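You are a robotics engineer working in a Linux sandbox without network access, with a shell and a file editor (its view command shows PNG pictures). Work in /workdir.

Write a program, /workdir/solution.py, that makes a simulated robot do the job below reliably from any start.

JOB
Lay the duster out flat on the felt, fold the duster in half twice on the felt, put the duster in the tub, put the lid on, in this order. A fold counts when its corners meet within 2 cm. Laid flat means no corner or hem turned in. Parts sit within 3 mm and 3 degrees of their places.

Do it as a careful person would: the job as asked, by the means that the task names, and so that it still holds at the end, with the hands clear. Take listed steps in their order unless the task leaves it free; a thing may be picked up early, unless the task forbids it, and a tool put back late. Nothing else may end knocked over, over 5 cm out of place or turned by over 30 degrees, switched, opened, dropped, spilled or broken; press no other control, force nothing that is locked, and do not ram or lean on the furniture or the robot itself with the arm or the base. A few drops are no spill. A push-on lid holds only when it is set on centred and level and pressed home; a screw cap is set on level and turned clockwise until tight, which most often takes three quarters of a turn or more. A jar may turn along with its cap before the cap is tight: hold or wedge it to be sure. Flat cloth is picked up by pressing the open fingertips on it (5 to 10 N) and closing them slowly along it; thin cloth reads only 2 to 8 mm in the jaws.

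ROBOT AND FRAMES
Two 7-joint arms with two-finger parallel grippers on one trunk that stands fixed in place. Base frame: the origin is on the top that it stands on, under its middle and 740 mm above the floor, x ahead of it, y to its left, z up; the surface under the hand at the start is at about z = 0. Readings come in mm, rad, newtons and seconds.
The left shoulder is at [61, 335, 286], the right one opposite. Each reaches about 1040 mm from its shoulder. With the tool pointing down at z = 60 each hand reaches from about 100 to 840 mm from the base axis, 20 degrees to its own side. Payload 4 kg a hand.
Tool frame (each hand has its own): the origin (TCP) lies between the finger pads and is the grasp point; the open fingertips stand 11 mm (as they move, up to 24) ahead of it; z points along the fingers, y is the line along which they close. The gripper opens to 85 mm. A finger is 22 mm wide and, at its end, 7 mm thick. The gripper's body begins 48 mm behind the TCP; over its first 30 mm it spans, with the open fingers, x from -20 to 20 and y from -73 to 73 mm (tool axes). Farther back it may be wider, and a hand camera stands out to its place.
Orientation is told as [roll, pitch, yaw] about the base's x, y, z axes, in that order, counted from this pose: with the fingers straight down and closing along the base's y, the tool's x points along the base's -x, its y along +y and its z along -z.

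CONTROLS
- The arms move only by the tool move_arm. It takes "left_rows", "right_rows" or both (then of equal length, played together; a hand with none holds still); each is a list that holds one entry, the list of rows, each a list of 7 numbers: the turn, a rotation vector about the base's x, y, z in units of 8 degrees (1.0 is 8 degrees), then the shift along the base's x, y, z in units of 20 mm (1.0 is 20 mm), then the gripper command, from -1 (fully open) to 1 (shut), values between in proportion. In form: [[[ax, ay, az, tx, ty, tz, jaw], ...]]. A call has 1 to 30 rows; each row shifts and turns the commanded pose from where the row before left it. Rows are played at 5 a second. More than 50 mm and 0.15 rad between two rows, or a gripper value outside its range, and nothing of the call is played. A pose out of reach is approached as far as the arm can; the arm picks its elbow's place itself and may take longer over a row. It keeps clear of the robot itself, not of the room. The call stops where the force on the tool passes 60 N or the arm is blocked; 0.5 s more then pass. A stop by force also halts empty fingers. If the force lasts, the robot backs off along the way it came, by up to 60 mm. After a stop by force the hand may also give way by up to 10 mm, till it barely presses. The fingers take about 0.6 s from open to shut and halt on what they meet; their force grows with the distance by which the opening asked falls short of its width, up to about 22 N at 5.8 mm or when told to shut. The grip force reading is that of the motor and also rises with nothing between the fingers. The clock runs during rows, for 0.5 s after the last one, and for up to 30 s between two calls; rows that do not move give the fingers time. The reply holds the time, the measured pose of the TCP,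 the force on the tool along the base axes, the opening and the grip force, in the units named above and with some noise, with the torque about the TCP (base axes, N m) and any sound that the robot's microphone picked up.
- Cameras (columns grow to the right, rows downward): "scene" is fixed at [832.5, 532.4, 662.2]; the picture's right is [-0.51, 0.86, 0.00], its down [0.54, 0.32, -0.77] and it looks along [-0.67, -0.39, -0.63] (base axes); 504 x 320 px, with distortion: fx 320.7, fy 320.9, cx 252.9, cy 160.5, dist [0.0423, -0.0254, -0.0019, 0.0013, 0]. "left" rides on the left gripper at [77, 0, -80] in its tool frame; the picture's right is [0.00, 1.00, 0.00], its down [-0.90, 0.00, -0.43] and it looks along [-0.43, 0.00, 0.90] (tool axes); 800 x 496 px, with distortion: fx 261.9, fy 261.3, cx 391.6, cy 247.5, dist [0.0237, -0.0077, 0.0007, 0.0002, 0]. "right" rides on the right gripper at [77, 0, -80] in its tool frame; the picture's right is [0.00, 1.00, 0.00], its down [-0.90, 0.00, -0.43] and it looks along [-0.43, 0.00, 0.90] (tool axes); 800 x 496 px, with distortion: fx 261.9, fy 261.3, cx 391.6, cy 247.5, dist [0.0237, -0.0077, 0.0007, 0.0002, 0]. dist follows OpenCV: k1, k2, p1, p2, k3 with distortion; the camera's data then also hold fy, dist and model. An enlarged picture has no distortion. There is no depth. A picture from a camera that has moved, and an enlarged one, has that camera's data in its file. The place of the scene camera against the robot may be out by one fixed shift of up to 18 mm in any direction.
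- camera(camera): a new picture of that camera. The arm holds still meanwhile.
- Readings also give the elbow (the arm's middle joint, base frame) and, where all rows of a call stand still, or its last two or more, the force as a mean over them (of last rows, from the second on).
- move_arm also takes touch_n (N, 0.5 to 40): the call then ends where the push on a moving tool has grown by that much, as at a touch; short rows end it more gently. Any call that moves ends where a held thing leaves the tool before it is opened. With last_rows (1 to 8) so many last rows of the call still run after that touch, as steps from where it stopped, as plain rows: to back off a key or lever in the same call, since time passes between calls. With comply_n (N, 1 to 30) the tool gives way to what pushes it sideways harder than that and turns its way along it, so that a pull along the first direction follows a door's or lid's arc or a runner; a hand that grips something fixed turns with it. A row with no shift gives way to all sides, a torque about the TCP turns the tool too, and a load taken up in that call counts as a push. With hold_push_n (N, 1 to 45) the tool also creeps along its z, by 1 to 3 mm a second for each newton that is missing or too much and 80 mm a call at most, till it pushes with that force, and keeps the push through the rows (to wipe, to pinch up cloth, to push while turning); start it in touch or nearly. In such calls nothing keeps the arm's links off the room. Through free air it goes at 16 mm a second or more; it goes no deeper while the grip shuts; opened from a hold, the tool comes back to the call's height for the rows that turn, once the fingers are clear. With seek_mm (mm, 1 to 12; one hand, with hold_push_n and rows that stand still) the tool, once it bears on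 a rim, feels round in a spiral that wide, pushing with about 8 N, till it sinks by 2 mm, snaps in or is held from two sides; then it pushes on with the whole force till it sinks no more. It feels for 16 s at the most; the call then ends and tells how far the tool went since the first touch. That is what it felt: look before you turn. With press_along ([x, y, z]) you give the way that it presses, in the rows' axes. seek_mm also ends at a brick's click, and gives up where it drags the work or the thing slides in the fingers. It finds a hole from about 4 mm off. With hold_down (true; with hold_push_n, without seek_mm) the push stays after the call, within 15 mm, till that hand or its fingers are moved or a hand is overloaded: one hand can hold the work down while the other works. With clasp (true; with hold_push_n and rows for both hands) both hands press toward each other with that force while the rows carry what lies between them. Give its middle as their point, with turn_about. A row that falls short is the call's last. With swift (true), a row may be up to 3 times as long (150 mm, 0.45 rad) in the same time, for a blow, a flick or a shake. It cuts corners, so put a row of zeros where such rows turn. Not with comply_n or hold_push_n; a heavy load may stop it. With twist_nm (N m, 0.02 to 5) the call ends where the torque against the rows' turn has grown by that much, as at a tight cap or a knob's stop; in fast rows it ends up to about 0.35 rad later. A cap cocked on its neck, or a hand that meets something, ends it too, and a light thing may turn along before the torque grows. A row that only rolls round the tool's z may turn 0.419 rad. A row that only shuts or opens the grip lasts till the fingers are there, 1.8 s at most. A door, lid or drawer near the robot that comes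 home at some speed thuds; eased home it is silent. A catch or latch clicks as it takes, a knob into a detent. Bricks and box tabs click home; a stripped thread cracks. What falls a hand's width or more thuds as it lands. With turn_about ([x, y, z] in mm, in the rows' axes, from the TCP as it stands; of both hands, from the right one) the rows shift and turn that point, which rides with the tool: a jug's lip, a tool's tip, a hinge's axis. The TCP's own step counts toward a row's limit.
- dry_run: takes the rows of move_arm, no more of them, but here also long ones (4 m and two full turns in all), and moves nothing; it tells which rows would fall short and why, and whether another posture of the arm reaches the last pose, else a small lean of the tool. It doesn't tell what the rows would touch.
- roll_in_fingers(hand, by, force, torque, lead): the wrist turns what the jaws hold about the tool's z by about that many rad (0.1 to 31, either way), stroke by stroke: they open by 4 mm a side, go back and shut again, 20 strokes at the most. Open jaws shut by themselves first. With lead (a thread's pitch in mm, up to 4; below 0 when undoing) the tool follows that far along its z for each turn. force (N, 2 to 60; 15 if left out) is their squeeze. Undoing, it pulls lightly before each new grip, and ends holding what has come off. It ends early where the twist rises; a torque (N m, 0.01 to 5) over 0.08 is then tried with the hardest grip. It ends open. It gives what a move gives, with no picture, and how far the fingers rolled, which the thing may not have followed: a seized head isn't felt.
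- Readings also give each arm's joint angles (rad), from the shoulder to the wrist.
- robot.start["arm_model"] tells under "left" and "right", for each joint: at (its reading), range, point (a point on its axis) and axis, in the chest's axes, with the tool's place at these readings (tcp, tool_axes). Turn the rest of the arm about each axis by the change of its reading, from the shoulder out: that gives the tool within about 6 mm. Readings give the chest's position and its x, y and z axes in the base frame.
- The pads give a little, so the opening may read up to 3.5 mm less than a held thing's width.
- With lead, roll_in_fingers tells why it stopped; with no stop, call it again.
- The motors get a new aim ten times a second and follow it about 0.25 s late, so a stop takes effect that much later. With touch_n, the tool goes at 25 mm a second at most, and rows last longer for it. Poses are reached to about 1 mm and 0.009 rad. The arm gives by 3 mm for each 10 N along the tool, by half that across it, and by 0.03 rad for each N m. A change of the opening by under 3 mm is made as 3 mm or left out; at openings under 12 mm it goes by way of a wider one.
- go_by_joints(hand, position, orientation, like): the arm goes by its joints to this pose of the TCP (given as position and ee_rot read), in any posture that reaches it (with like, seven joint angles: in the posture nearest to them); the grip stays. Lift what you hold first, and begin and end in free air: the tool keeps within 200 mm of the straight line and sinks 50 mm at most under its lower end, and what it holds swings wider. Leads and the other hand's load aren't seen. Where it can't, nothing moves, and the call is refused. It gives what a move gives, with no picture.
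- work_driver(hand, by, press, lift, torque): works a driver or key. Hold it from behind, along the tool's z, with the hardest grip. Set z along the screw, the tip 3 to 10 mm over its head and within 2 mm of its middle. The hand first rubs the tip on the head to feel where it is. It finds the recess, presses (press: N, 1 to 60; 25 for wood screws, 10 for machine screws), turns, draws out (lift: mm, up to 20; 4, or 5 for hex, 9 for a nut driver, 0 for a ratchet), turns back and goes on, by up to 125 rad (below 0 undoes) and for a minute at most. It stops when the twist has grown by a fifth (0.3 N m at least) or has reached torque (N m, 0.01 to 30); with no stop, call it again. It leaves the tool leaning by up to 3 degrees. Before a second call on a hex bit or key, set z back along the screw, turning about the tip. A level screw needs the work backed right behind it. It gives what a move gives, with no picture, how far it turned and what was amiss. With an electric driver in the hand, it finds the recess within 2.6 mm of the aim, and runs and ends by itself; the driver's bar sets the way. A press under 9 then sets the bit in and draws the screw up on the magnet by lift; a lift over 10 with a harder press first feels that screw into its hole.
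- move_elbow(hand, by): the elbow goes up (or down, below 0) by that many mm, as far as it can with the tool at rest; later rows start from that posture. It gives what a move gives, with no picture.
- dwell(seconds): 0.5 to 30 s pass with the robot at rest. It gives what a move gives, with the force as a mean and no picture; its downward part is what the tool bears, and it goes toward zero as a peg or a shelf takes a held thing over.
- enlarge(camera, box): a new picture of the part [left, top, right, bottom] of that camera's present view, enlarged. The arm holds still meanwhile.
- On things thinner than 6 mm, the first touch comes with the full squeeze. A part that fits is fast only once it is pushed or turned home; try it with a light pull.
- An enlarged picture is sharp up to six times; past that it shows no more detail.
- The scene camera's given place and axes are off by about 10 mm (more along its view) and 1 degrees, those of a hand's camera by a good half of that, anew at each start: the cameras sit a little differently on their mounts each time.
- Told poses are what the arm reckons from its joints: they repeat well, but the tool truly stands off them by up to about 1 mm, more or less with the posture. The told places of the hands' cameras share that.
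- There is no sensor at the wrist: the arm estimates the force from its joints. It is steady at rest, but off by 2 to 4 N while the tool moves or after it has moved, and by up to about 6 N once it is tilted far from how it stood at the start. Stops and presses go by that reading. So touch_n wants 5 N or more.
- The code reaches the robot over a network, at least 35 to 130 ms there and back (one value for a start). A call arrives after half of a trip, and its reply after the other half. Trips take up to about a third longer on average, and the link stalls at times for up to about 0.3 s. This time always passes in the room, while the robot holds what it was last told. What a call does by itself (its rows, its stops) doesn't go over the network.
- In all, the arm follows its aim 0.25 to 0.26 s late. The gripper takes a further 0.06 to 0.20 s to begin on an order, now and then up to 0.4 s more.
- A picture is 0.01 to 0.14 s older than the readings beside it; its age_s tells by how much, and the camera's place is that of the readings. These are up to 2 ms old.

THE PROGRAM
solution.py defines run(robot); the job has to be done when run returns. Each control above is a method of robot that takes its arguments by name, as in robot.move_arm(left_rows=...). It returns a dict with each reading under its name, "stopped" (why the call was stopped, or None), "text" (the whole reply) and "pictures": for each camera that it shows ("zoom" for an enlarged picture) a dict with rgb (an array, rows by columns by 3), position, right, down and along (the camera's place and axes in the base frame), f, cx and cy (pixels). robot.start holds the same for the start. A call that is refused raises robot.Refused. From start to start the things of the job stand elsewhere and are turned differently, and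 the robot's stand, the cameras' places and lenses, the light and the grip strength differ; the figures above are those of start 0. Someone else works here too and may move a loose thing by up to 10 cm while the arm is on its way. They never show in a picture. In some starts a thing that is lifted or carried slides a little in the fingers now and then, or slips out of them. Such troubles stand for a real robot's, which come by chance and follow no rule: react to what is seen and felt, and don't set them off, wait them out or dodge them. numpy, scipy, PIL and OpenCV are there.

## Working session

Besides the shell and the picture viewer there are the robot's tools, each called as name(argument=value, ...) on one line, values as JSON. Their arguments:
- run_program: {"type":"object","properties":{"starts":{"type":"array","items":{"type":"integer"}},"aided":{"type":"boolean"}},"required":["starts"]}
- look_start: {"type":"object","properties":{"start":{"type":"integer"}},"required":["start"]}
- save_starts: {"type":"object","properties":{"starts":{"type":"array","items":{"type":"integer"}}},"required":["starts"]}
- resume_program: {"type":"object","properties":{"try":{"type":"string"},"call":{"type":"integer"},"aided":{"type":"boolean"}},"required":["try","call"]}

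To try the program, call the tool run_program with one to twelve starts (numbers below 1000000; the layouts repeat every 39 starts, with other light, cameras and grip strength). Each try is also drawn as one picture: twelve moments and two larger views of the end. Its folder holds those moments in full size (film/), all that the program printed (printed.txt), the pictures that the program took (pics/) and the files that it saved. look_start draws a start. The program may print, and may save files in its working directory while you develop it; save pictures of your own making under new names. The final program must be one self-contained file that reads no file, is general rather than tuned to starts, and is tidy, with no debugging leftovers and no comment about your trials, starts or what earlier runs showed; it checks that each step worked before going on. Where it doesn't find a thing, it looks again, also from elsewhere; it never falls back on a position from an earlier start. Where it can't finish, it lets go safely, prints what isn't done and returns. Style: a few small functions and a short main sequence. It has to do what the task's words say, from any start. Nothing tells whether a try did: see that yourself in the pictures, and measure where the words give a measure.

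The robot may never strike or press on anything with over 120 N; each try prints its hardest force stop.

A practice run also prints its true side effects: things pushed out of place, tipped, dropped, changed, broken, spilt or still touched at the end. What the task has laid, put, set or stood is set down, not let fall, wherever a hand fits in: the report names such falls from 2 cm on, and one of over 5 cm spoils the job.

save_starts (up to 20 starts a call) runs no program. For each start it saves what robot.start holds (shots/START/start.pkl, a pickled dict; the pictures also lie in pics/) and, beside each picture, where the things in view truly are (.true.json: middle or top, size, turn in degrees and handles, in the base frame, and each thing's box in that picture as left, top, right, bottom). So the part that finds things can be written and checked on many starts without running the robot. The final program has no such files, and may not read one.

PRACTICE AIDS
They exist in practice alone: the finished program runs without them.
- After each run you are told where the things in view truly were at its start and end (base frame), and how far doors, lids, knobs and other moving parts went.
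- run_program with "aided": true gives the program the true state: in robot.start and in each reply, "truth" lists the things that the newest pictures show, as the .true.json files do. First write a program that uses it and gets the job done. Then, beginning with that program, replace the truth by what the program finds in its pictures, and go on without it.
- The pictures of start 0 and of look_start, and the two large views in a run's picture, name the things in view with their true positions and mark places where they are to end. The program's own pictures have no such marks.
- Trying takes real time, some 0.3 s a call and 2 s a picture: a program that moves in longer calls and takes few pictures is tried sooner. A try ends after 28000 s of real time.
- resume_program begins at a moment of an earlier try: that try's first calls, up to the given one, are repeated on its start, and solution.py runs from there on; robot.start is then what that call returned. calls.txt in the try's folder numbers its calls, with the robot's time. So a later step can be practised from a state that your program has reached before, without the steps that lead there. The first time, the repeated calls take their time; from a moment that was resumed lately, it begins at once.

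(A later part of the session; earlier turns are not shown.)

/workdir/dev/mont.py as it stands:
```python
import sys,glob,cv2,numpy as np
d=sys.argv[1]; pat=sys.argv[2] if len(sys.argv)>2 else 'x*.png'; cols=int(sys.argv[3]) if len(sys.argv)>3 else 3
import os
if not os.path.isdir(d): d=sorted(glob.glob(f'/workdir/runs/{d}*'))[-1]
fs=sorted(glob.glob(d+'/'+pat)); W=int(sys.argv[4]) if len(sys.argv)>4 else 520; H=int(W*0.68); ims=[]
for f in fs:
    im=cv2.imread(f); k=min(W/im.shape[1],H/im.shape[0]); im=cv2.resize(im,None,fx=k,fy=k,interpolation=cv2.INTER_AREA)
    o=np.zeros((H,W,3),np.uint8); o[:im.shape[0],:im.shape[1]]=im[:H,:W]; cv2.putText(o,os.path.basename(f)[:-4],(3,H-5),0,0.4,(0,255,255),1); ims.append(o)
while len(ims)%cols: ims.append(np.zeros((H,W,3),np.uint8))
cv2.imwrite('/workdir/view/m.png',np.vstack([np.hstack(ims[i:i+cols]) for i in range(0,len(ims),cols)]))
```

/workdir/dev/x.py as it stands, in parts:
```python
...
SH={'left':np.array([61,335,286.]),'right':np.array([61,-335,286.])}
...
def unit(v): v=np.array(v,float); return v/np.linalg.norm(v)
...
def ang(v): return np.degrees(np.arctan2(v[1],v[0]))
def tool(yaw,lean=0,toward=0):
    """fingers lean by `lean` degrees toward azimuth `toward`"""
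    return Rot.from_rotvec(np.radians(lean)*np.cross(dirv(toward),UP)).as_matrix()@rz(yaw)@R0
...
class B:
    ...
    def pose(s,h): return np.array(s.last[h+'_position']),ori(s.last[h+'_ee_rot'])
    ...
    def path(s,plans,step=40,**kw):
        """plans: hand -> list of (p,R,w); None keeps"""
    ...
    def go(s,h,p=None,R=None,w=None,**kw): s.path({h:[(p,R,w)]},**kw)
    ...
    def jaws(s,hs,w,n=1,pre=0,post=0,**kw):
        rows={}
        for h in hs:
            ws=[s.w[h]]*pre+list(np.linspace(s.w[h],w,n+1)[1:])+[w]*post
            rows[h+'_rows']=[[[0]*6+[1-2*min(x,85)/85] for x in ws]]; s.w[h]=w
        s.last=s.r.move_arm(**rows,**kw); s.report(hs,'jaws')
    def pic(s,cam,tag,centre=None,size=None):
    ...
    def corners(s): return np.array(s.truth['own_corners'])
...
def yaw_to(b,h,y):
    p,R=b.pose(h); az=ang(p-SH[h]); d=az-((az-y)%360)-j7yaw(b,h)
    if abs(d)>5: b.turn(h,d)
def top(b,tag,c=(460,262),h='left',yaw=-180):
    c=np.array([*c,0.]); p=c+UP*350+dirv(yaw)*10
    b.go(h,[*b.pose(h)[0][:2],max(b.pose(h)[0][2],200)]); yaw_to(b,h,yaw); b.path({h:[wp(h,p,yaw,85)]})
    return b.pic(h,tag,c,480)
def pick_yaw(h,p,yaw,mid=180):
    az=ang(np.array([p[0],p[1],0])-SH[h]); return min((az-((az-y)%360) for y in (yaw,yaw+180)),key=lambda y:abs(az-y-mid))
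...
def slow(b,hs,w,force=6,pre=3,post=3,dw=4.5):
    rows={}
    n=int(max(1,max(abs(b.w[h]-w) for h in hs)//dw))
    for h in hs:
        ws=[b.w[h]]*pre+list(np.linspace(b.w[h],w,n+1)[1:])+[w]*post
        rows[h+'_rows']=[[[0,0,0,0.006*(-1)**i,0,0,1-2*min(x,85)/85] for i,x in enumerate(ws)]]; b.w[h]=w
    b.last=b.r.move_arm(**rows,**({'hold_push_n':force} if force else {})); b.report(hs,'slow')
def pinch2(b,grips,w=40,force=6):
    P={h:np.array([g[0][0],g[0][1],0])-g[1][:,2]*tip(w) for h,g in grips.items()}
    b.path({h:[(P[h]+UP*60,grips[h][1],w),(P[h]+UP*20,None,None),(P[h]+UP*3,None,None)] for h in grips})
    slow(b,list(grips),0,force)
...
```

```bash
cd /workdir; rm runs/014*/x01*png;  python3 dev/mont.py 014 'x*.png' 5 390; tail -3 runs/014*/calls.txt; head -16 runs/014*/printed.txt | cut -c1-200
```

```text
150 239.2 s move_arm
151 239.3 s camera
152 239.5 s enlarge
s corners [[649.0, 249.0, 1.0], [458.0, 55.0, 1.0], [250.0, 246.0, 1.0], [456.0, 433.0, 1.0]] open 0.96 top 14.0 sides [272.2 282.4 278.2 266.7]
[3 t=178.5]   l [456.0, 432.0, 151.1] F[0.8, -0.2, 0.9] w85.1 j7 1.004
[4 t=179.9]   l [456.6, 443.5, 24.3] F[0.9, -0.3, 0.6] w40.7 j7 1.223
[11 t=183.6] slow  l [457.0, 443.1, 25.4] F[-0.8, -2.3, 5.6] w1.5 j7 1.237
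p3 corners [[660.0, 252.0, 1.0], [453.0, 62.0, 1.0], [250.0, 259.0, 1.0], [458.0, 443.0, 1.0]] open 0.98 top 12.0 sides [281.  282.9 277.7 278. ]
[15 t=184.9]   l [456.5, 443.4, 48.1] F[0.9, -1.3, -1.0] w1.5 j7 1.19
l3 corners [[660.0, 253.0, 1.0], [453.0, 62.0, 1.0], [250.0, 259.0, 1.0], [458.0, 444.0, 23.0]] open 0.98 top 33.0 sides [281.7 282.9 279.2 278.9]
[18 t=186.1]   l [456.0, 443.0, 27.2] F[0.7, -0.7, 1.1] w1.5 j7 1.222
[23 t=189.6] slow  l [457.1, 443.3, 24.1] F[-0.2, -0.3, 4.7] w36.7 j7 1.22
u3 corners [[660.0, 253.0, 1.0], [453.0, 62.0, 1.0], [250.0, 259.0, 1.0], [458.0, 442.0, 1.0]] open 0.96 top 12.0 sides [281.7 282.9 277.  276.6]
[26 t=191.3]   l [456.5, 443.6, 154.3] F[1.3, -0.9, 0.8] w36.3 j7 0.998
e3 corners [[660.0, 253.0, 1.0], [453.0, 62.0, 1.0], [250.0, 259.0, 1.0], [459.0, 447.0, 1.0]] open 0.97 top 12.0 sides [281.7 282.9 281.1 279.4]
[28 t=193.1]   l [456.2, 443.6, 159.8] F[1.7, -1.2, 1.7] w36.3 j7 0.988
[29 t=194.0]   l [458.7, 446.7, 159.9] F[0.8, -2.0, 1.4] w36.3 j7 0.991
[32 t=196.0]   l [458.9, 453.9, 24.3] F[1.4, 1.7, 2.5] w36.3 j7 1.234
down corners [[660.0, 253.0, 1.0], [453.0, 62.0, 1.0], [250.0, 259.0, 1.0], [458.0, 449.0, 1.0]] open 0.97 top 12.0 sides [281.7 282.9 281.7 281.5]
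```

View /workdir/view/m.png

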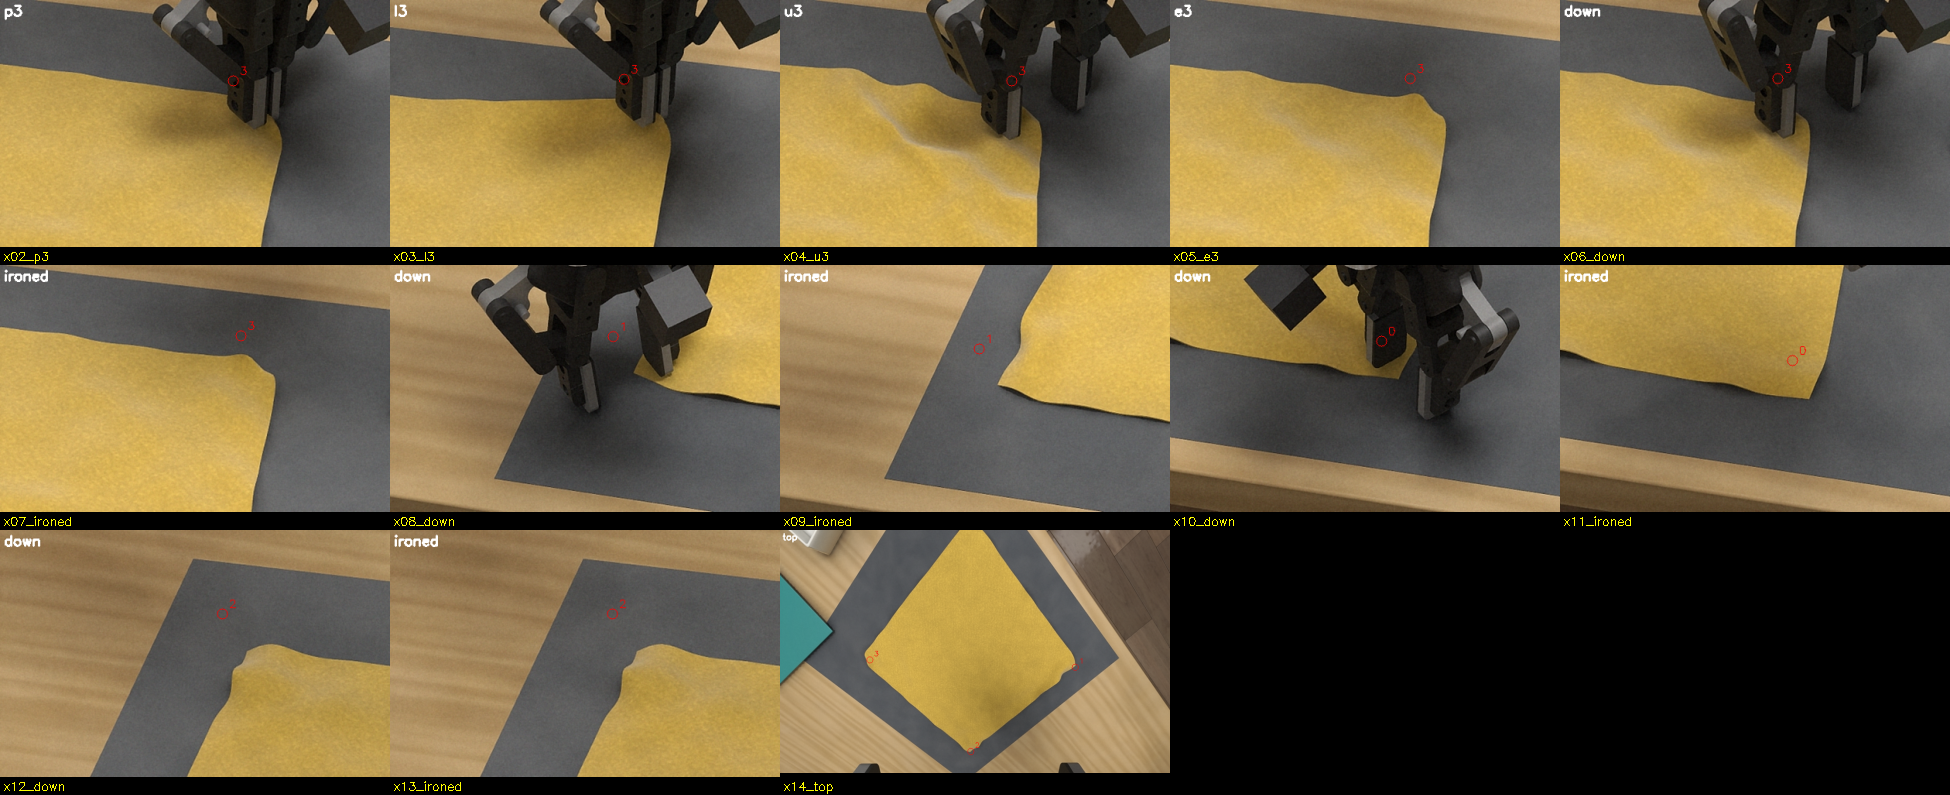

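```bash
cd /workdir; ls; ls runs dev; cat dev/x.py; cat solution.py
```

```text
dev
pics
runs
shots
solution.py
start0
view
dev:
__pycache__
mast.py
mont.py
rect.py
sheet.py
x.py

runs:
003_start2
004_start2
005_start2
006_start2
007_start2
008_start2
009_start2
010_start2
011_start2
012_start2
013_start2
014_start2
"""experiment helpers"""
import os, time, json, pickle
import numpy as np, cv2
from scipy.spatial.transform import Rotation as Rot, Slerp
np.set_printoptions(precision=1,suppress=True,linewidth=160)
R0=np.diag([-1.,1,-1]); UP=np.array([0,0,1.])
SH={'left':np.array([61,335,286.]),'right':np.array([61,-335,286.])}
def ori(rpy): return Rot.from_euler('xyz',rpy).as_matrix()@R0
def rz(a): return Rot.from_euler('z',a,degrees=True).as_matrix()
def unit(v): v=np.array(v,float); return v/np.linalg.norm(v)
def dirv(a): return np.array([np.cos(np.radians(a)),np.sin(np.radians(a)),0])
def ang(v): return np.degrees(np.arctan2(v[1],v[0]))
def tool(yaw,lean=0,toward=0):
    """fingers lean by `lean` degrees toward azimuth `toward`"""
    return Rot.from_rotvec(np.radians(lean)*np.cross(dirv(toward),UP)).as_matrix()@rz(yaw)@R0
def tip(w): return 24.3-57.15*(1-np.sqrt(1-(w/114.3-0.087)**2))
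def project(p,P):
    R=np.array([p['right'],p['down'],p['along']]); q=(np.atleast_2d(P)-p['position'])@R.T
    K=np.array([[p['f'],0,p['cx']],[0,p.get('fy',p['f']),p['cy']],[0,0,1]])
    return cv2.projectPoints(q.astype(float),np.zeros(3),np.zeros(3),K,np.array(p.get('dist',np.zeros(5)),float))[0][:,0]
class B:
    def __init__(s,robot,w=None):
        s.r=robot; s.last=robot.start; s.n=0; s.t0=time.time(); s.truth=None
        if 'left_position' not in s.last: s.last=robot.dwell(seconds=0.5)
        s.w={h:(0 if s.last[h+'_opening']<10 else s.last[h+'_opening']) for h in SH}
    def pose(s,h): return np.array(s.last[h+'_position']),ori(s.last[h+'_ee_rot'])
    def report(s,hs,tag=''):
        l=s.last
        print(f"[{time.time()-s.t0:.0f} t={l['t']}] {tag}",(l['stopped'] or '')[:90],*[f"{h[0]} {l[h+'_position']} F{l[h+'_contact_force']} w{l[h+'_opening']} j7 {l[h+'_joint angles'][6]}" for h in hs],flush=True)
    def path(s,plans,step=40,**kw):
        """plans: hand -> list of (p,R,w); None keeps"""
        hs=list(plans); cur={h:s.pose(h)+(s.w[h],) for h in hs}; rows={h:[] for h in hs}
        for k in range(len(plans[hs[0]])):
            seg={}; n=1
            for h in hs:
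                p,R,w=plans[h][k]; p0,Ra,w0=cur[h]
                p=p0 if p is None else np.array(p,float); R=Ra if R is None else R; w=w0 if w is None else w
                rv=Rot.from_matrix(R@Ra.T).as_rotvec(); seg[h]=(rv,p-p0,w); cur[h]=(p,R,w)
                n=int(max(n,np.ceil(np.linalg.norm(p-p0)/step),np.ceil(np.linalg.norm(rv)/0.14)))
            for h in hs:
                rv,d,w=seg[h]; rows[h]+=[list(np.degrees(rv)/8/n)+list(d/20/n)+[1-2*min(w,85)/85]]*n; s.w[h]=w
        for i in range(0,len(rows[hs[0]]),30):
            s.last=s.r.move_arm(**{h+'_rows':[rows[h][i:i+30]] for h in hs},**kw)
            if s.last['stopped']: break
        s.report(hs)
    def go(s,h,p=None,R=None,w=None,**kw): s.path({h:[(p,R,w)]},**kw)
    def turn(s,h,deg):
        p,R=s.pose(h); n=int(np.ceil(abs(deg)/(22 if R[2,2]<-0.9999 else 8)))
        s.last=s.r.move_arm(**{h+'_rows':[[[0,0,deg/n/8,0,0,0,1-2*min(s.w[h],85)/85]]*n]}); s.report([h])
    def jaws(s,hs,w,n=1,pre=0,post=0,**kw):
        rows={}
        for h in hs:
            ws=[s.w[h]]*pre+list(np.linspace(s.w[h],w,n+1)[1:])+[w]*post
            rows[h+'_rows']=[[[0]*6+[1-2*min(x,85)/85] for x in ws]]; s.w[h]=w
        s.last=s.r.move_arm(**rows,**kw); s.report(hs,'jaws')
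    def pic(s,cam,tag,centre=None,size=None):
        if centre is None: r=s.r.camera(camera=cam); p=r['pictures'][cam]
        else:
            c=s.r.start['pictures'].get(cam) if cam=='scene' else None
            if c is None: c=s.__dict__.get('scene') if cam=='scene' else None
            if c is None:
                c=s.r.camera(camera=cam)['pictures'][cam]
                if cam=='scene': s.scene=c
            u=project(c,centre)[0]; k=size*c['f']/np.linalg.norm(np.array(centre)-c['position'])/2
            H,W=c['rgb'].shape[:2]
            r=s.r.enlarge(camera=cam,box=[int(max(0,u[0]-k*1.3)),int(max(0,u[1]-k)),int(min(W,u[0]+k*1.3)),int(min(H,u[1]+k))]); p=r['pictures']['zoom']
        s.n+=1; im=p['rgb'].copy()
        for t in r.get('truth',[]):
            if t['name']=='duster':
                s.truth=t; C=np.array(t['own_corners']); print(tag,'corners',C.tolist(),'open',t['lies_open'],'top',t['top_z'],'sides',np.linalg.norm(C-np.roll(C,-1,0),axis=1))
                for i,u in enumerate(project(p,C)):
                    if abs(u).max()<5000: cv2.circle(im,(int(u[0]),int(u[1])),7,(255,0,0),1); cv2.putText(im,str(i),(int(u[0])+8,int(u[1])-8),0,0.5,(255,0,0),1)
        cv2.putText(im,tag,(5,20),0,0.6,(255,255,255),2)
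        cv2.imwrite(f'x{s.n:02d}_{tag}.png',im[...,::-1]); pickle.dump((p,r.get('truth')),open(f'x{s.n:02d}_{tag}.pkl','wb'))
        return p
    def corners(s): return np.array(s.truth['own_corners'])
    def pinch(s,grips,w=36,force=7,n=5,z0=0):
        """grips: hand -> (xy,R)"""
        P={h:np.array([g[0][0],g[0][1],z0])-g[1][:,2]*tip(w) for h,g in grips.items()}
        s.path({h:[(P[h]+UP*60,grips[h][1],w),(P[h]+UP*20,None,None),(P[h]+UP*4,None,None)] for h in grips})
        s.jaws(list(grips),0,n=n,pre=4,post=2,hold_push_n=force)
def reach(h,p,yaw,lim=700,low=290):
    """tool with least lean that reaches p"""
    p=np.array(p,float); az=ang(p-SH[h])
    for l in sorted(range(-70,81,2),key=abs):
        R=tool(yaw,l,az); d=np.linalg.norm(p-309*R[:,2]-SH[h])
        if low<d<lim: return R
def wp(h,p,yaw,w=None): return (p,reach(h,p,yaw),w)
def j7yaw(b,h): 
    p,R=b.pose(h); az=ang(p-SH[h]); y=ang(-R[:,0]); return az-((az-y)%360)
def yaw_to(b,h,y):
    p,R=b.pose(h); az=ang(p-SH[h]); d=az-((az-y)%360)-j7yaw(b,h)
    if abs(d)>5: b.turn(h,d)
def top(b,tag,c=(460,262),h='left',yaw=-180):
    c=np.array([*c,0.]); p=c+UP*350+dirv(yaw)*10
    b.go(h,[*b.pose(h)[0][:2],max(b.pose(h)[0][2],200)]); yaw_to(b,h,yaw); b.path({h:[wp(h,p,yaw,85)]})
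    return b.pic(h,tag,c,480)
def pick_yaw(h,p,yaw,mid=180):
    az=ang(np.array([p[0],p[1],0])-SH[h]); return min((az-((az-y)%360) for y in (yaw,yaw+180)),key=lambda y:abs(az-y-mid))
def square_err(C,side=300):
    C=np.array(C)[:,:2]; z=C[:,0]+1j*C[:,1]; c=z.mean(); best=None
    for sg in (1,-1):
        q=side/2**.5*(1j**(sg*np.arange(4))); r=((z-c)*q.conj()).sum(); r/=abs(r); e=abs(z-c-q*r)
        if best is None or e.sum()<best.sum(): best=e
    return best
def unpinch(b,hs,w,force=5,n=2):
    b.jaws(hs,w,n=n,pre=4,post=1,hold_push_n=force)
def slow(b,hs,w,force=6,pre=3,post=3,dw=4.5):
    rows={}
    n=int(max(1,max(abs(b.w[h]-w) for h in hs)//dw))
    for h in hs:
        ws=[b.w[h]]*pre+list(np.linspace(b.w[h],w,n+1)[1:])+[w]*post
        rows[h+'_rows']=[[[0,0,0,0.006*(-1)**i,0,0,1-2*min(x,85)/85] for i,x in enumerate(ws)]]; b.w[h]=w
    b.last=b.r.move_arm(**rows,**({'hold_push_n':force} if force else {})); b.report(hs,'slow')
def pinch2(b,grips,w=40,force=6):
    P={h:np.array([g[0][0],g[0][1],0])-g[1][:,2]*tip(w) for h,g in grips.items()}
    b.path({h:[(P[h]+UP*60,grips[h][1],w),(P[h]+UP*20,None,None),(P[h]+UP*3,None,None)] for h in grips})
    slow(b,list(grips),0,force)
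def sc(b,tag,P,size=130): b.pic('scene',tag,np.array(P)+[22,-28,0],size)
import sys; sys.path.insert(0,'/workdir/dev')
from x import *
def iron(b,h,C,D,pull=14,w=36):
    y=pick_yaw(h,C,ang(D)+90); R=tool(y); C=C*[1,1,0]
    at=lambda s,z:(C+D*(s+w/2+3.5)+UP*(z+tip(w)),R,w)
    b.go(h,[*b.pose(h)[0][:2],160]); yaw_to(b,h,y); b.go(h,C+UP*160)
    b.path({h:[at(-4,50),at(-4,16),at(-7,9),at(-12,4),at(-15,1.5)]})
    sc(b,'down',C)
    n=3
    b.last=b.r.move_arm(**{h+'_rows':[[[0]*6+[1-2*w/85]]*3+[[0,0,0,*(D*pull/20/n),1-2*w/85]]*n]},hold_push_n=5); b.report([h])
    b.go(h,b.pose(h)[0]+UP*130)
    sc(b,'ironed',C)
def run(robot):
    b=B(robot)
    b.pic('scene','s'); C=b.corners(); c=C.mean(0)
    D=[unit((p-c)*[1,1,0]) for p in C]
    yl=pick_yaw('left',C[3],ang(D[3])+90)
    yaw_to(b,'left',yl); b.go('left',[*C[3][:2],150],tool(yl))
    pinch2(b,{'left':(C[3]+D[3]*10,tool(yl))},w=40)
    sc(b,'p3',C[3])
    P=b.pose('left')[0]
    b.go('left',P+UP*25); sc(b,'l3',C[3]+UP*20)
    b.go('left',P+UP*2,step=12)
    slow(b,['left'],36,5); sc(b,'u3',C[3])
    b.go('left',P+UP*130); sc(b,'e3',C[3])
    C=b.corners(); iron(b,'left',C[3],D[3],20)
    C=b.corners(); iron(b,'right',C[1],D[1],20)
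    C=b.corners(); iron(b,'left',C[0],D[0],20)
    C=b.corners(); iron(b,'right',C[2],D[2],20)
    b.go('right',[330,-100,250])
    top(b,'top',c=(490,250)); print(square_err(b.corners()))
```

View /workdir/start0/pics/000_scene.png

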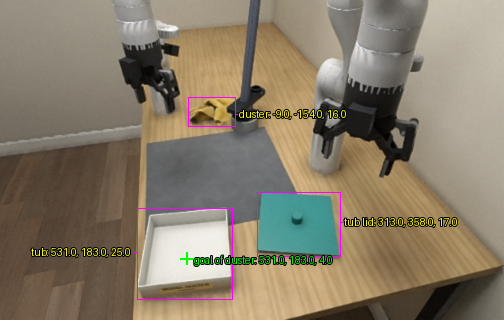

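```bash
cd /workdir; ls runs/014_start2 runs/014_start2/pics | head -60; tail -20 runs/014_start2/printed.txt; cat shots/2/pics/000_scene.true.json; cat dev/mont.py dev/rect.py
```

```text
runs/014_start2:
calls.txt
film
film.png
pics
printed.txt
solution.py
x01_s.pkl
x02_p3.pkl
x02_p3.png
x03_l3.pkl
x03_l3.png
x04_u3.pkl
x04_u3.png
x05_e3.pkl
x05_e3.png
x06_down.pkl
x06_down.png
x07_ironed.pkl
x07_ironed.png
x08_down.pkl
x08_down.png
x09_ironed.pkl
x09_ironed.png
x10_down.pkl
x10_down.png
x11_ironed.pkl
x11_ironed.png
x12_down.pkl
x12_down.png
x13_ironed.pkl
x13_ironed.png
x14_top.pkl
x14_top.png

runs/014_start2/pics:
139_scene.json
139_scene.png
143_scene.json
143_scene.png
144_zoom.json
144_zoom.png
146_zoom.json
146_zoom.png
149_zoom.json
149_zoom.png
151_zoom.json
151_zoom.png
156_zoom.json
156_zoom.png
159_zoom.json
159_zoom.png
165_zoom.json
165_zoom.png
168_zoom.json
168_zoom.png
174_zoom.json
174_zoom.png
177_zoom.json
177_zoom.png
[54 t=215.5]   l [658.4, 250.7, 159.8] F[-0.5, 0.7, 1.5] w36.3 j7 1.381
[55 t=217.6]   l [665.7, 253.1, 24.6] F[1.6, 0.1, 1.2] w36.3 j7 1.386
down corners [[659.0, 250.0, 1.0], [449.0, 56.0, 1.0], [252.0, 261.0, 1.0], [461.0, 452.0, 1.0]] open 0.98 top 12.0 sides [285.9 284.3 283.1 282.9]
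[60 t=219.6]   l [685.3, 253.1, 24.3] F[-2.7, -1.0, 4.4] w36.7 j7 1.393
[61 t=221.1]   l [684.9, 253.7, 152.5] F[1.0, -0.2, 1.4] w36.3 j7 1.396
ironed corners [[676.0, 251.0, 1.0], [460.0, 58.0, 1.0], [266.0, 260.0, 1.0], [474.0, 451.0, 1.0]] open 0.98 top 13.0 sides [289.7 280.1 282.4 284.3]
[63 t=222.1]   r [452.4, 43.0, 159.9] F[-0.1, 1.4, 0.9] w36.3 j7 -1.129
[64 t=224.1]   r [453.2, 43.1, 160.5] F[-0.6, 0.1, 0.6] w36.3 j7 0.072
[66 t=226.6]   r [275.0, 249.1, 159.0] F[-0.4, -0.9, 0.3] w36.3 j7 -0.197
[67 t=227.5]   r [275.0, 248.8, 157.0] F[0.0, -0.9, -0.4] w36.3 j7 -0.197
down corners [[676.0, 251.0, 1.0], [460.0, 58.0, 1.0], [266.0, 260.0, 1.0], [474.0, 451.0, 1.0]] open 0.98 top 13.0 sides [289.7 280.1 282.4 284.3]
[69 t=229.5]   r [257.2, 248.2, 147.3] F[0.1, -0.4, -0.1] w36.3 j7 -0.253
[71 t=230.6]   r [257.3, 249.2, 178.2] F[-1.0, 0.1, 0.4] w36.3 j7 -0.223
ironed corners [[676.0, 251.0, 1.0], [460.0, 58.0, 1.0], [266.0, 260.0, 1.0], [474.0, 451.0, 1.0]] open 0.98 top 13.0 sides [289.7 280.1 282.4 284.3]
[74 t=234.2]   r [330.0, -99.1, 249.5] F[-0.4, 0.1, 0.6] w36.3 j7 -0.169
[75 t=235.2]   l [685.3, 253.7, 200.4] F[0.7, 0.4, 0.0] w36.3 j7 1.398
[76 t=237.1]   l [685.6, 253.4, 200.3] F[0.3, -1.8, -0.3] w36.3 j7 0.286
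[78 t=239.2]   l [479.6, 250.0, 350.3] F[1.8, -0.5, 0.2] w85.1 j7 0.337
top corners [[676.0, 251.0, 1.0], [460.0, 58.0, 1.0], [266.0, 260.0, 1.0], [474.0, 451.0, 1.0]] open 0.98 top 13.0 sides [289.7 280.1 282.4 284.3]
[ 5.5 15.3  9.1 16.1]
{"time_s": 0.0, "things": [{"name": "duster", "centre": [199.0, 77.0, 17.0], "corners": [[311.0, 62.0, 5.0], [222.0, 160.0, 8.0], [70.0, 111.0, 2.0], [261.0, -10.0, 6.0]], "top_z": 63.0, "own_corners": [[311.0, 62.0, 5.0], [261.0, -10.0, 6.0], [125.0, 131.0, 1.0], [252.0, 153.0, 4.0]], "lies_open": 0.29, "box": [133, 149, 183, 195]}, {"name": "felt", "top": [474.0, 276.0, 0.0], "size": [420.0, 420.0], "yaw": 45.0}, {"name": "duster tub", "top": [768.0, 477.0, 4.0], "size": [184.0, 184.0], "yaw": 46.0}, {"name": "tub", "centre": [768.0, 477.0, 25.0], "size": [190.0, 190.0, 50.0], "yaw": 46.0, "tilt": 0, "foot_top_z": [0.0, 50.0], "box": [328, 191, 403, 259]}, {"name": "tub lid", "centre": [545.0, 630.0, 17.0], "size": [192.0, 192.0, 34.0], "yaw": -54.0, "tilt": 0, "foot_top_z": [0.0, 34.0], "box": [314, 146, 381, 193]}]}import sys,glob,cv2,numpy as np
d=sys.argv[1]; pat=sys.argv[2] if len(sys.argv)>2 else 'x*.png'; cols=int(sys.argv[3]) if len(sys.argv)>3 else 3
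import os
if not os.path.isdir(d): d=sorted(glob.glob(f'/workdir/runs/{d}*'))[-1]
fs=sorted(glob.glob(d+'/'+pat)); W=int(sys.argv[4]) if len(sys.argv)>4 else 520; H=int(W*0.68); ims=[]
for f in fs:
    im=cv2.imread(f); k=min(W/im.shape[1],H/im.shape[0]); im=cv2.resize(im,None,fx=k,fy=k,interpolation=cv2.INTER_AREA)
    o=np.zeros((H,W,3),np.uint8); o[:im.shape[0],:im.shape[1]]=im[:H,:W]; cv2.putText(o,os.path.basename(f)[:-4],(3,H-5),0,0.4,(0,255,255),1); ims.append(o)
while len(ims)%cols: ims.append(np.zeros((H,W,3),np.uint8))
cv2.imwrite('/workdir/view/m.png',np.vstack([np.hstack(ims[i:i+cols]) for i in range(0,len(ims),cols)]))
import sys,pickle,glob,json; sys.path.insert(0,'/workdir/dev')
from x import *
def load(png):
    p=json.load(open(png[:-4]+'.json')); p={k:(np.array(v) if isinstance(v,list) else v) for k,v in p.items()}
    p['rgb']=cv2.imread(png)[...,::-1].copy(); return p
def rect(p,c,half,res,z=0):
    n=int(2*half/res); g=(np.arange(n)-n/2+.5)*res
    X,Y=np.meshgrid(c[0]+g,c[1]-g); P=np.stack([X,Y,X*0+z],-1).reshape(-1,3)
    u=project(p,P).reshape(n,n,2).astype(np.float32)
    return cv2.remap(p['rgb'],u[...,0],u[...,1],cv2.INTER_LINEAR)
```

```bash
cd /workdir; tail -5 runs/014_start2/calls.txt; cat > solution.py <<'E'
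import sys; sys.path.insert(0,'/workdir/dev')
from x import *
def run(robot):
    b=B(robot)
    b.pic('scene','s'); C=b.corners()*[1,1,0]; c=C.mean(0)
    Mr=(C[1]+C[2])/2; Ml=(C[3]+C[0])/2; u=unit(Ml-Mr); d=np.cross(UP,u)
    G={'left':Ml-u*16,'right':Mr+u*16}
    Y={'left':ang(u)+180,'right':ang(u)}   # camera outward
    for h in G:
        print(h,Y[h],ang(G[h]-SH[h]))
    Y={h:pick_yaw(h,G[h],ang(u)) for h in G}; print(Y)
    b.path({h:[(G[h]+UP*200,None,50)] for h in G})
    for h in G: yaw_to(b,h,Y[h])
    pinch2(b,{h:(G[h],tool(Y[h])) for h in G},w=50)
    b.pic('scene','pinched',c+[22,-28,0],420)
    P={h:b.pose(h)[0] for h in G}
    b.path({h:[(P[h]+UP*80,None,None),(P[h]+UP*190-d*90,None,None)] for h in G},step=25)
    b.pic('scene','hang',c+[22,-28,80]-d*90,420)
    b.path({h:[(P[h]+UP*150-d*90,None,None),(P[h]+UP*110-d*10,None,None),(P[h]+UP*20+d*80,None,None),(P[h]+UP*3+d*100,None,None)] for h in G},step=20)
    b.pic('scene','laid',c+[22,-28,0],420)
    slow(b,list(G),40,0)
    b.path({h:[(P[h]+UP*200+d*100,None,None)] for h in G})
    b.pic('scene','free',c+[22,-28,0],420)
    b.go('right',[330,-100,250])
    top(b,'top',c=(474,276)); C=b.corners(); print('meet',np.linalg.norm(C[0]-C[3]),np.linalg.norm(C[1]-C[2]),b.truth)
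E
```

```text
148 235.2 s move_arm
149 237.1 s move_arm
150 239.2 s move_arm
151 239.3 s camera
152 239.5 s enlarge
```

resume_program(try="014_start2", call=150, aided=true)

```text
start 2: the program ran to its end; ended at 284 s after 21 calls; force stops 0; side effects: none; picture: runs/015_start2/film.png
truly, at the start (base frame, mm): duster middle [199.0, 77.0, 17.0], its own corners [[311.0, 62.0, 5.0], [261.0, -10.0, 6.0], [125.0, 131.0, 1.0], [252.0, 153.0, 4.0]], 29% lying open; felt top [474.0, 276.0, 0.0], turned 45.0 degrees; duster tub top [768.0, 477.0, 4.0], turned 46.0 degrees; tub middle [768.0, 477.0, 25.0], turned 46.0 degrees; tub lid middle [545.0, 630.0, 17.0], turned -54.0 degrees
truly, at the end (base frame, mm): duster middle [447.0, 284.0, 2.0], its own corners [[600.0, 335.0, 1.0], [387.0, 140.0, 3.0], [380.0, 136.0, 4.0], [582.0, 333.0, 6.0]], 51% lying open; felt top [474.0, 276.0, 0.0], turned 45.0 degrees; duster tub top [768.0, 477.0, 4.0], turned 46.0 degrees; tub middle [768.0, 477.0, 25.0], turned 46.0 degrees; tub lid middle [545.0, 630.0, 17.0], turned -54.0 degrees
0075
{'left': np.float64(-137.8341110163065), 'right': np.float64(-137.8341110163065)}
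[3 t=243.1]   l [562.8, 340.4, 199.6] F[0.5, -0.5, 1.3] w50.4 j7 0.454 r [375.5, 168.4, 200.2] F[0.3, -0.5, 0.4] w50.4 j7 -0.037
[4 t=244.6]   l [563.0, 340.3, 200.0] F[1.5, 0.0, 0.8] w50.4 j7 -0.278
[5 t=246.1]   r [375.2, 168.5, 200.1] F[-0.4, 1.3, 1.0] w50.4 j7 -0.812
[6 t=247.7]   l [562.5, 340.6, 23.1] F[-0.6, -0.5, 1.0] w50.4 j7 -0.11 r [374.4, 169.1, 23.1] F[-0.4, -0.2, 1.8] w50.4 j7 -0.927
[22 t=258.0] slow  l [564.1, 341.1, 25.5] F[-1.7, 0.2, 6.1] w2.0 j7 -0.113 r [375.1, 169.6, 25.7] F[0.9, 0.7, 6.2] w3.5 j7 -0.932
pinched corners [[666.0, 264.0, 1.0], [451.0, 69.0, 1.0], [277.0, 248.0, 1.0], [489.0, 441.0, 1.0]] open 0.89 top 22.0 sides [290.3 249.6 286.7 250.3]
[31 t=261.7]   l [623.8, 273.4, 211.9] F[-0.6, -0.6, 0.1] w2.0 j7 -0.456 r [435.2, 103.0, 211.4] F[1.0, 0.0, 1.5] w2.0 j7 -0.684
hang corners [[638.0, 291.0, 58.0], [425.0, 96.0, 62.0], [424.0, 91.0, 56.0], [627.0, 286.0, 62.0]] open 0.08 top 202.0 sides [288.8   7.9 281.5  12.7]
[44 t=265.7]   l [497.0, 415.3, 28.7] F[0.9, -0.6, 1.7] w2.0 j7 0.12 r [309.3, 244.0, 28.2] F[0.1, -1.4, 1.6] w2.0 j7 -0.983
laid corners [[600.0, 335.0, 1.0], [386.0, 141.0, 3.0], [379.0, 136.0, 5.0], [582.0, 333.0, 6.0]] open 0.49 top 18.0 sides [288.9   8.8 282.9  18.8]
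[60 t=274.3] slow  l [497.4, 415.1, 28.7] F[0.8, -0.5, 1.2] w40.5 j7 0.119 r [309.0, 244.1, 28.4] F[-0.6, -0.8, 1.3] w40.5 j7 -0.983
[63 t=276.7]   l [496.6, 415.3, 225.5] F[0.2, -1.1, 0.0] w40.5 j7 -0.134 r [308.2, 243.2, 225.1] F[0.9, -0.1, 2.0] w40.5 j7 -0.84
free corners [[600.0, 335.0, 1.0], [387.0, 140.0, 3.0], [380.0, 136.0, 4.0], [582.0, 333.0, 6.0]] open 0.51 top 14.0 sides [288.8   8.1 282.2  18.8]
[65 t=280.2]   r [328.8, -99.1, 251.2] F[-0.1, 1.0, 0.0] w40.5 j7 -0.831
[66 t=281.0]   l [496.6, 415.3, 225.4] F[0.3, -1.2, -0.1] w40.5 j7 -0.134
[66 t=282.2]   l [497.3, 415.5, 226.2] F[0.9, -1.7, -0.6] w40.5 j7 0.321
[67 t=284.0]   l [463.1, 275.4, 349.8] F[2.3, 2.3, 0.6] w84.7 j7 -0.079
top corners [[600.0, 335.0, 1.0], [387.0, 140.0, 3.0], [380.0, 136.0, 4.0], [582.0, 333.0, 6.0]] open 0.51 top 14.0 sides [288.8   8.1 282.2  18.8]
meet 18.788294228055936 8.12403840463596 {'name': 'duster', 'centre': [447.0, 284.0, 2.0], 'corners': [[600.0, 335.0, 1.0], [504.0, 440.0, 7.0], [290.0, 236.0, 14.0], [380.0, 136.0, 4.0]], 'top_z': 14.0, 'own_corners': [[600.0, 335.0, 1.0], [387.0, 140.0, 3.0], [380.0, 136.0, 4.0], [582.0, 333.0, 6.0]], 'lies_open': 0.51}
```

```bash
cd /workdir; python dev/mont.py 015 'x*.png' 3 640
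```

```text
(no output)
```

View /workdir/view/m.png

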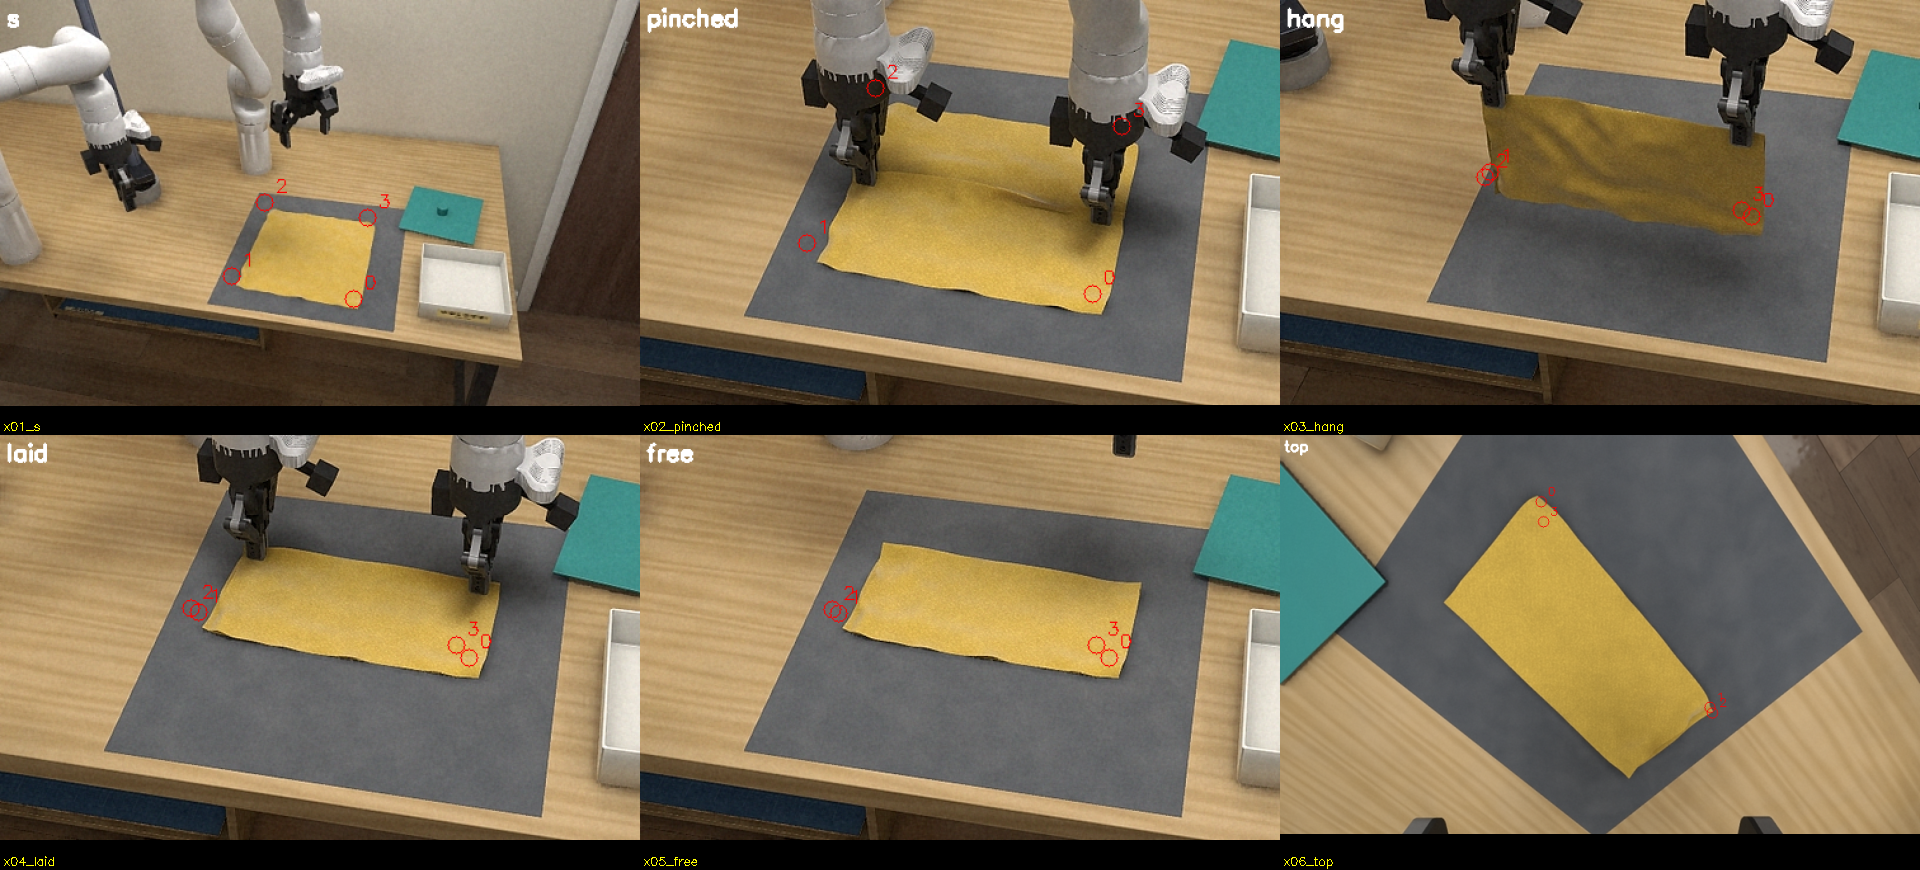

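```bash
cd /workdir; tail -4 runs/015_start2/calls.txt; cat > solution.py <<'E'
import sys; sys.path.insert(0,'/workdir/dev')
from x import *
def run(robot):
    b=B(robot)
    b.pic('scene','s'); C=b.corners()*[1,1,0]; Q=np.array(b.truth['corners'])*[1,1,0]; c=Q.mean(0)
    d=unit((Q[0]+Q[1]-Q[2]-Q[3])); u=np.cross(UP,d)
    h='left'
    y=pick_yaw(h,c,ang(u)); print(y)
    b.go(h,c+UP*200,None,50); yaw_to(b,h,y)
    pinch2(b,{h:(c,tool(y))},w=50)
    b.pic('scene','pinched',c+[22,-28,0],420)
    P=b.pose(h)[0]
    b.path({h:[(P+UP*80,None,None),(P+UP*190-d*90,None,None)]},step=25)
    b.pic('scene','hang',c+[22,-28,80]-d*90,420)
    b.path({h:[(P+UP*150-d*90,None,None),(P+UP*110-d*10,None,None),(P+UP*20+d*80,None,None),(P+UP*5+d*100,None,None)]},step=20)
    b.pic('scene','laid',c+[22,-28,0],420)
    b.jaws([h],40,n=2)
    b.go(h,P+UP*200+d*100)
    b.pic('scene','free',c+[22,-28,0],420)
    top(b,'top',c=(474,276)); C=b.corners(); print('meet',np.linalg.norm(C[:,None]-C,axis=2),b.truth)
E
```

```text
168 282.2 s move_arm
169 284.0 s move_arm
170 284.2 s camera
171 284.3 s enlarge
```

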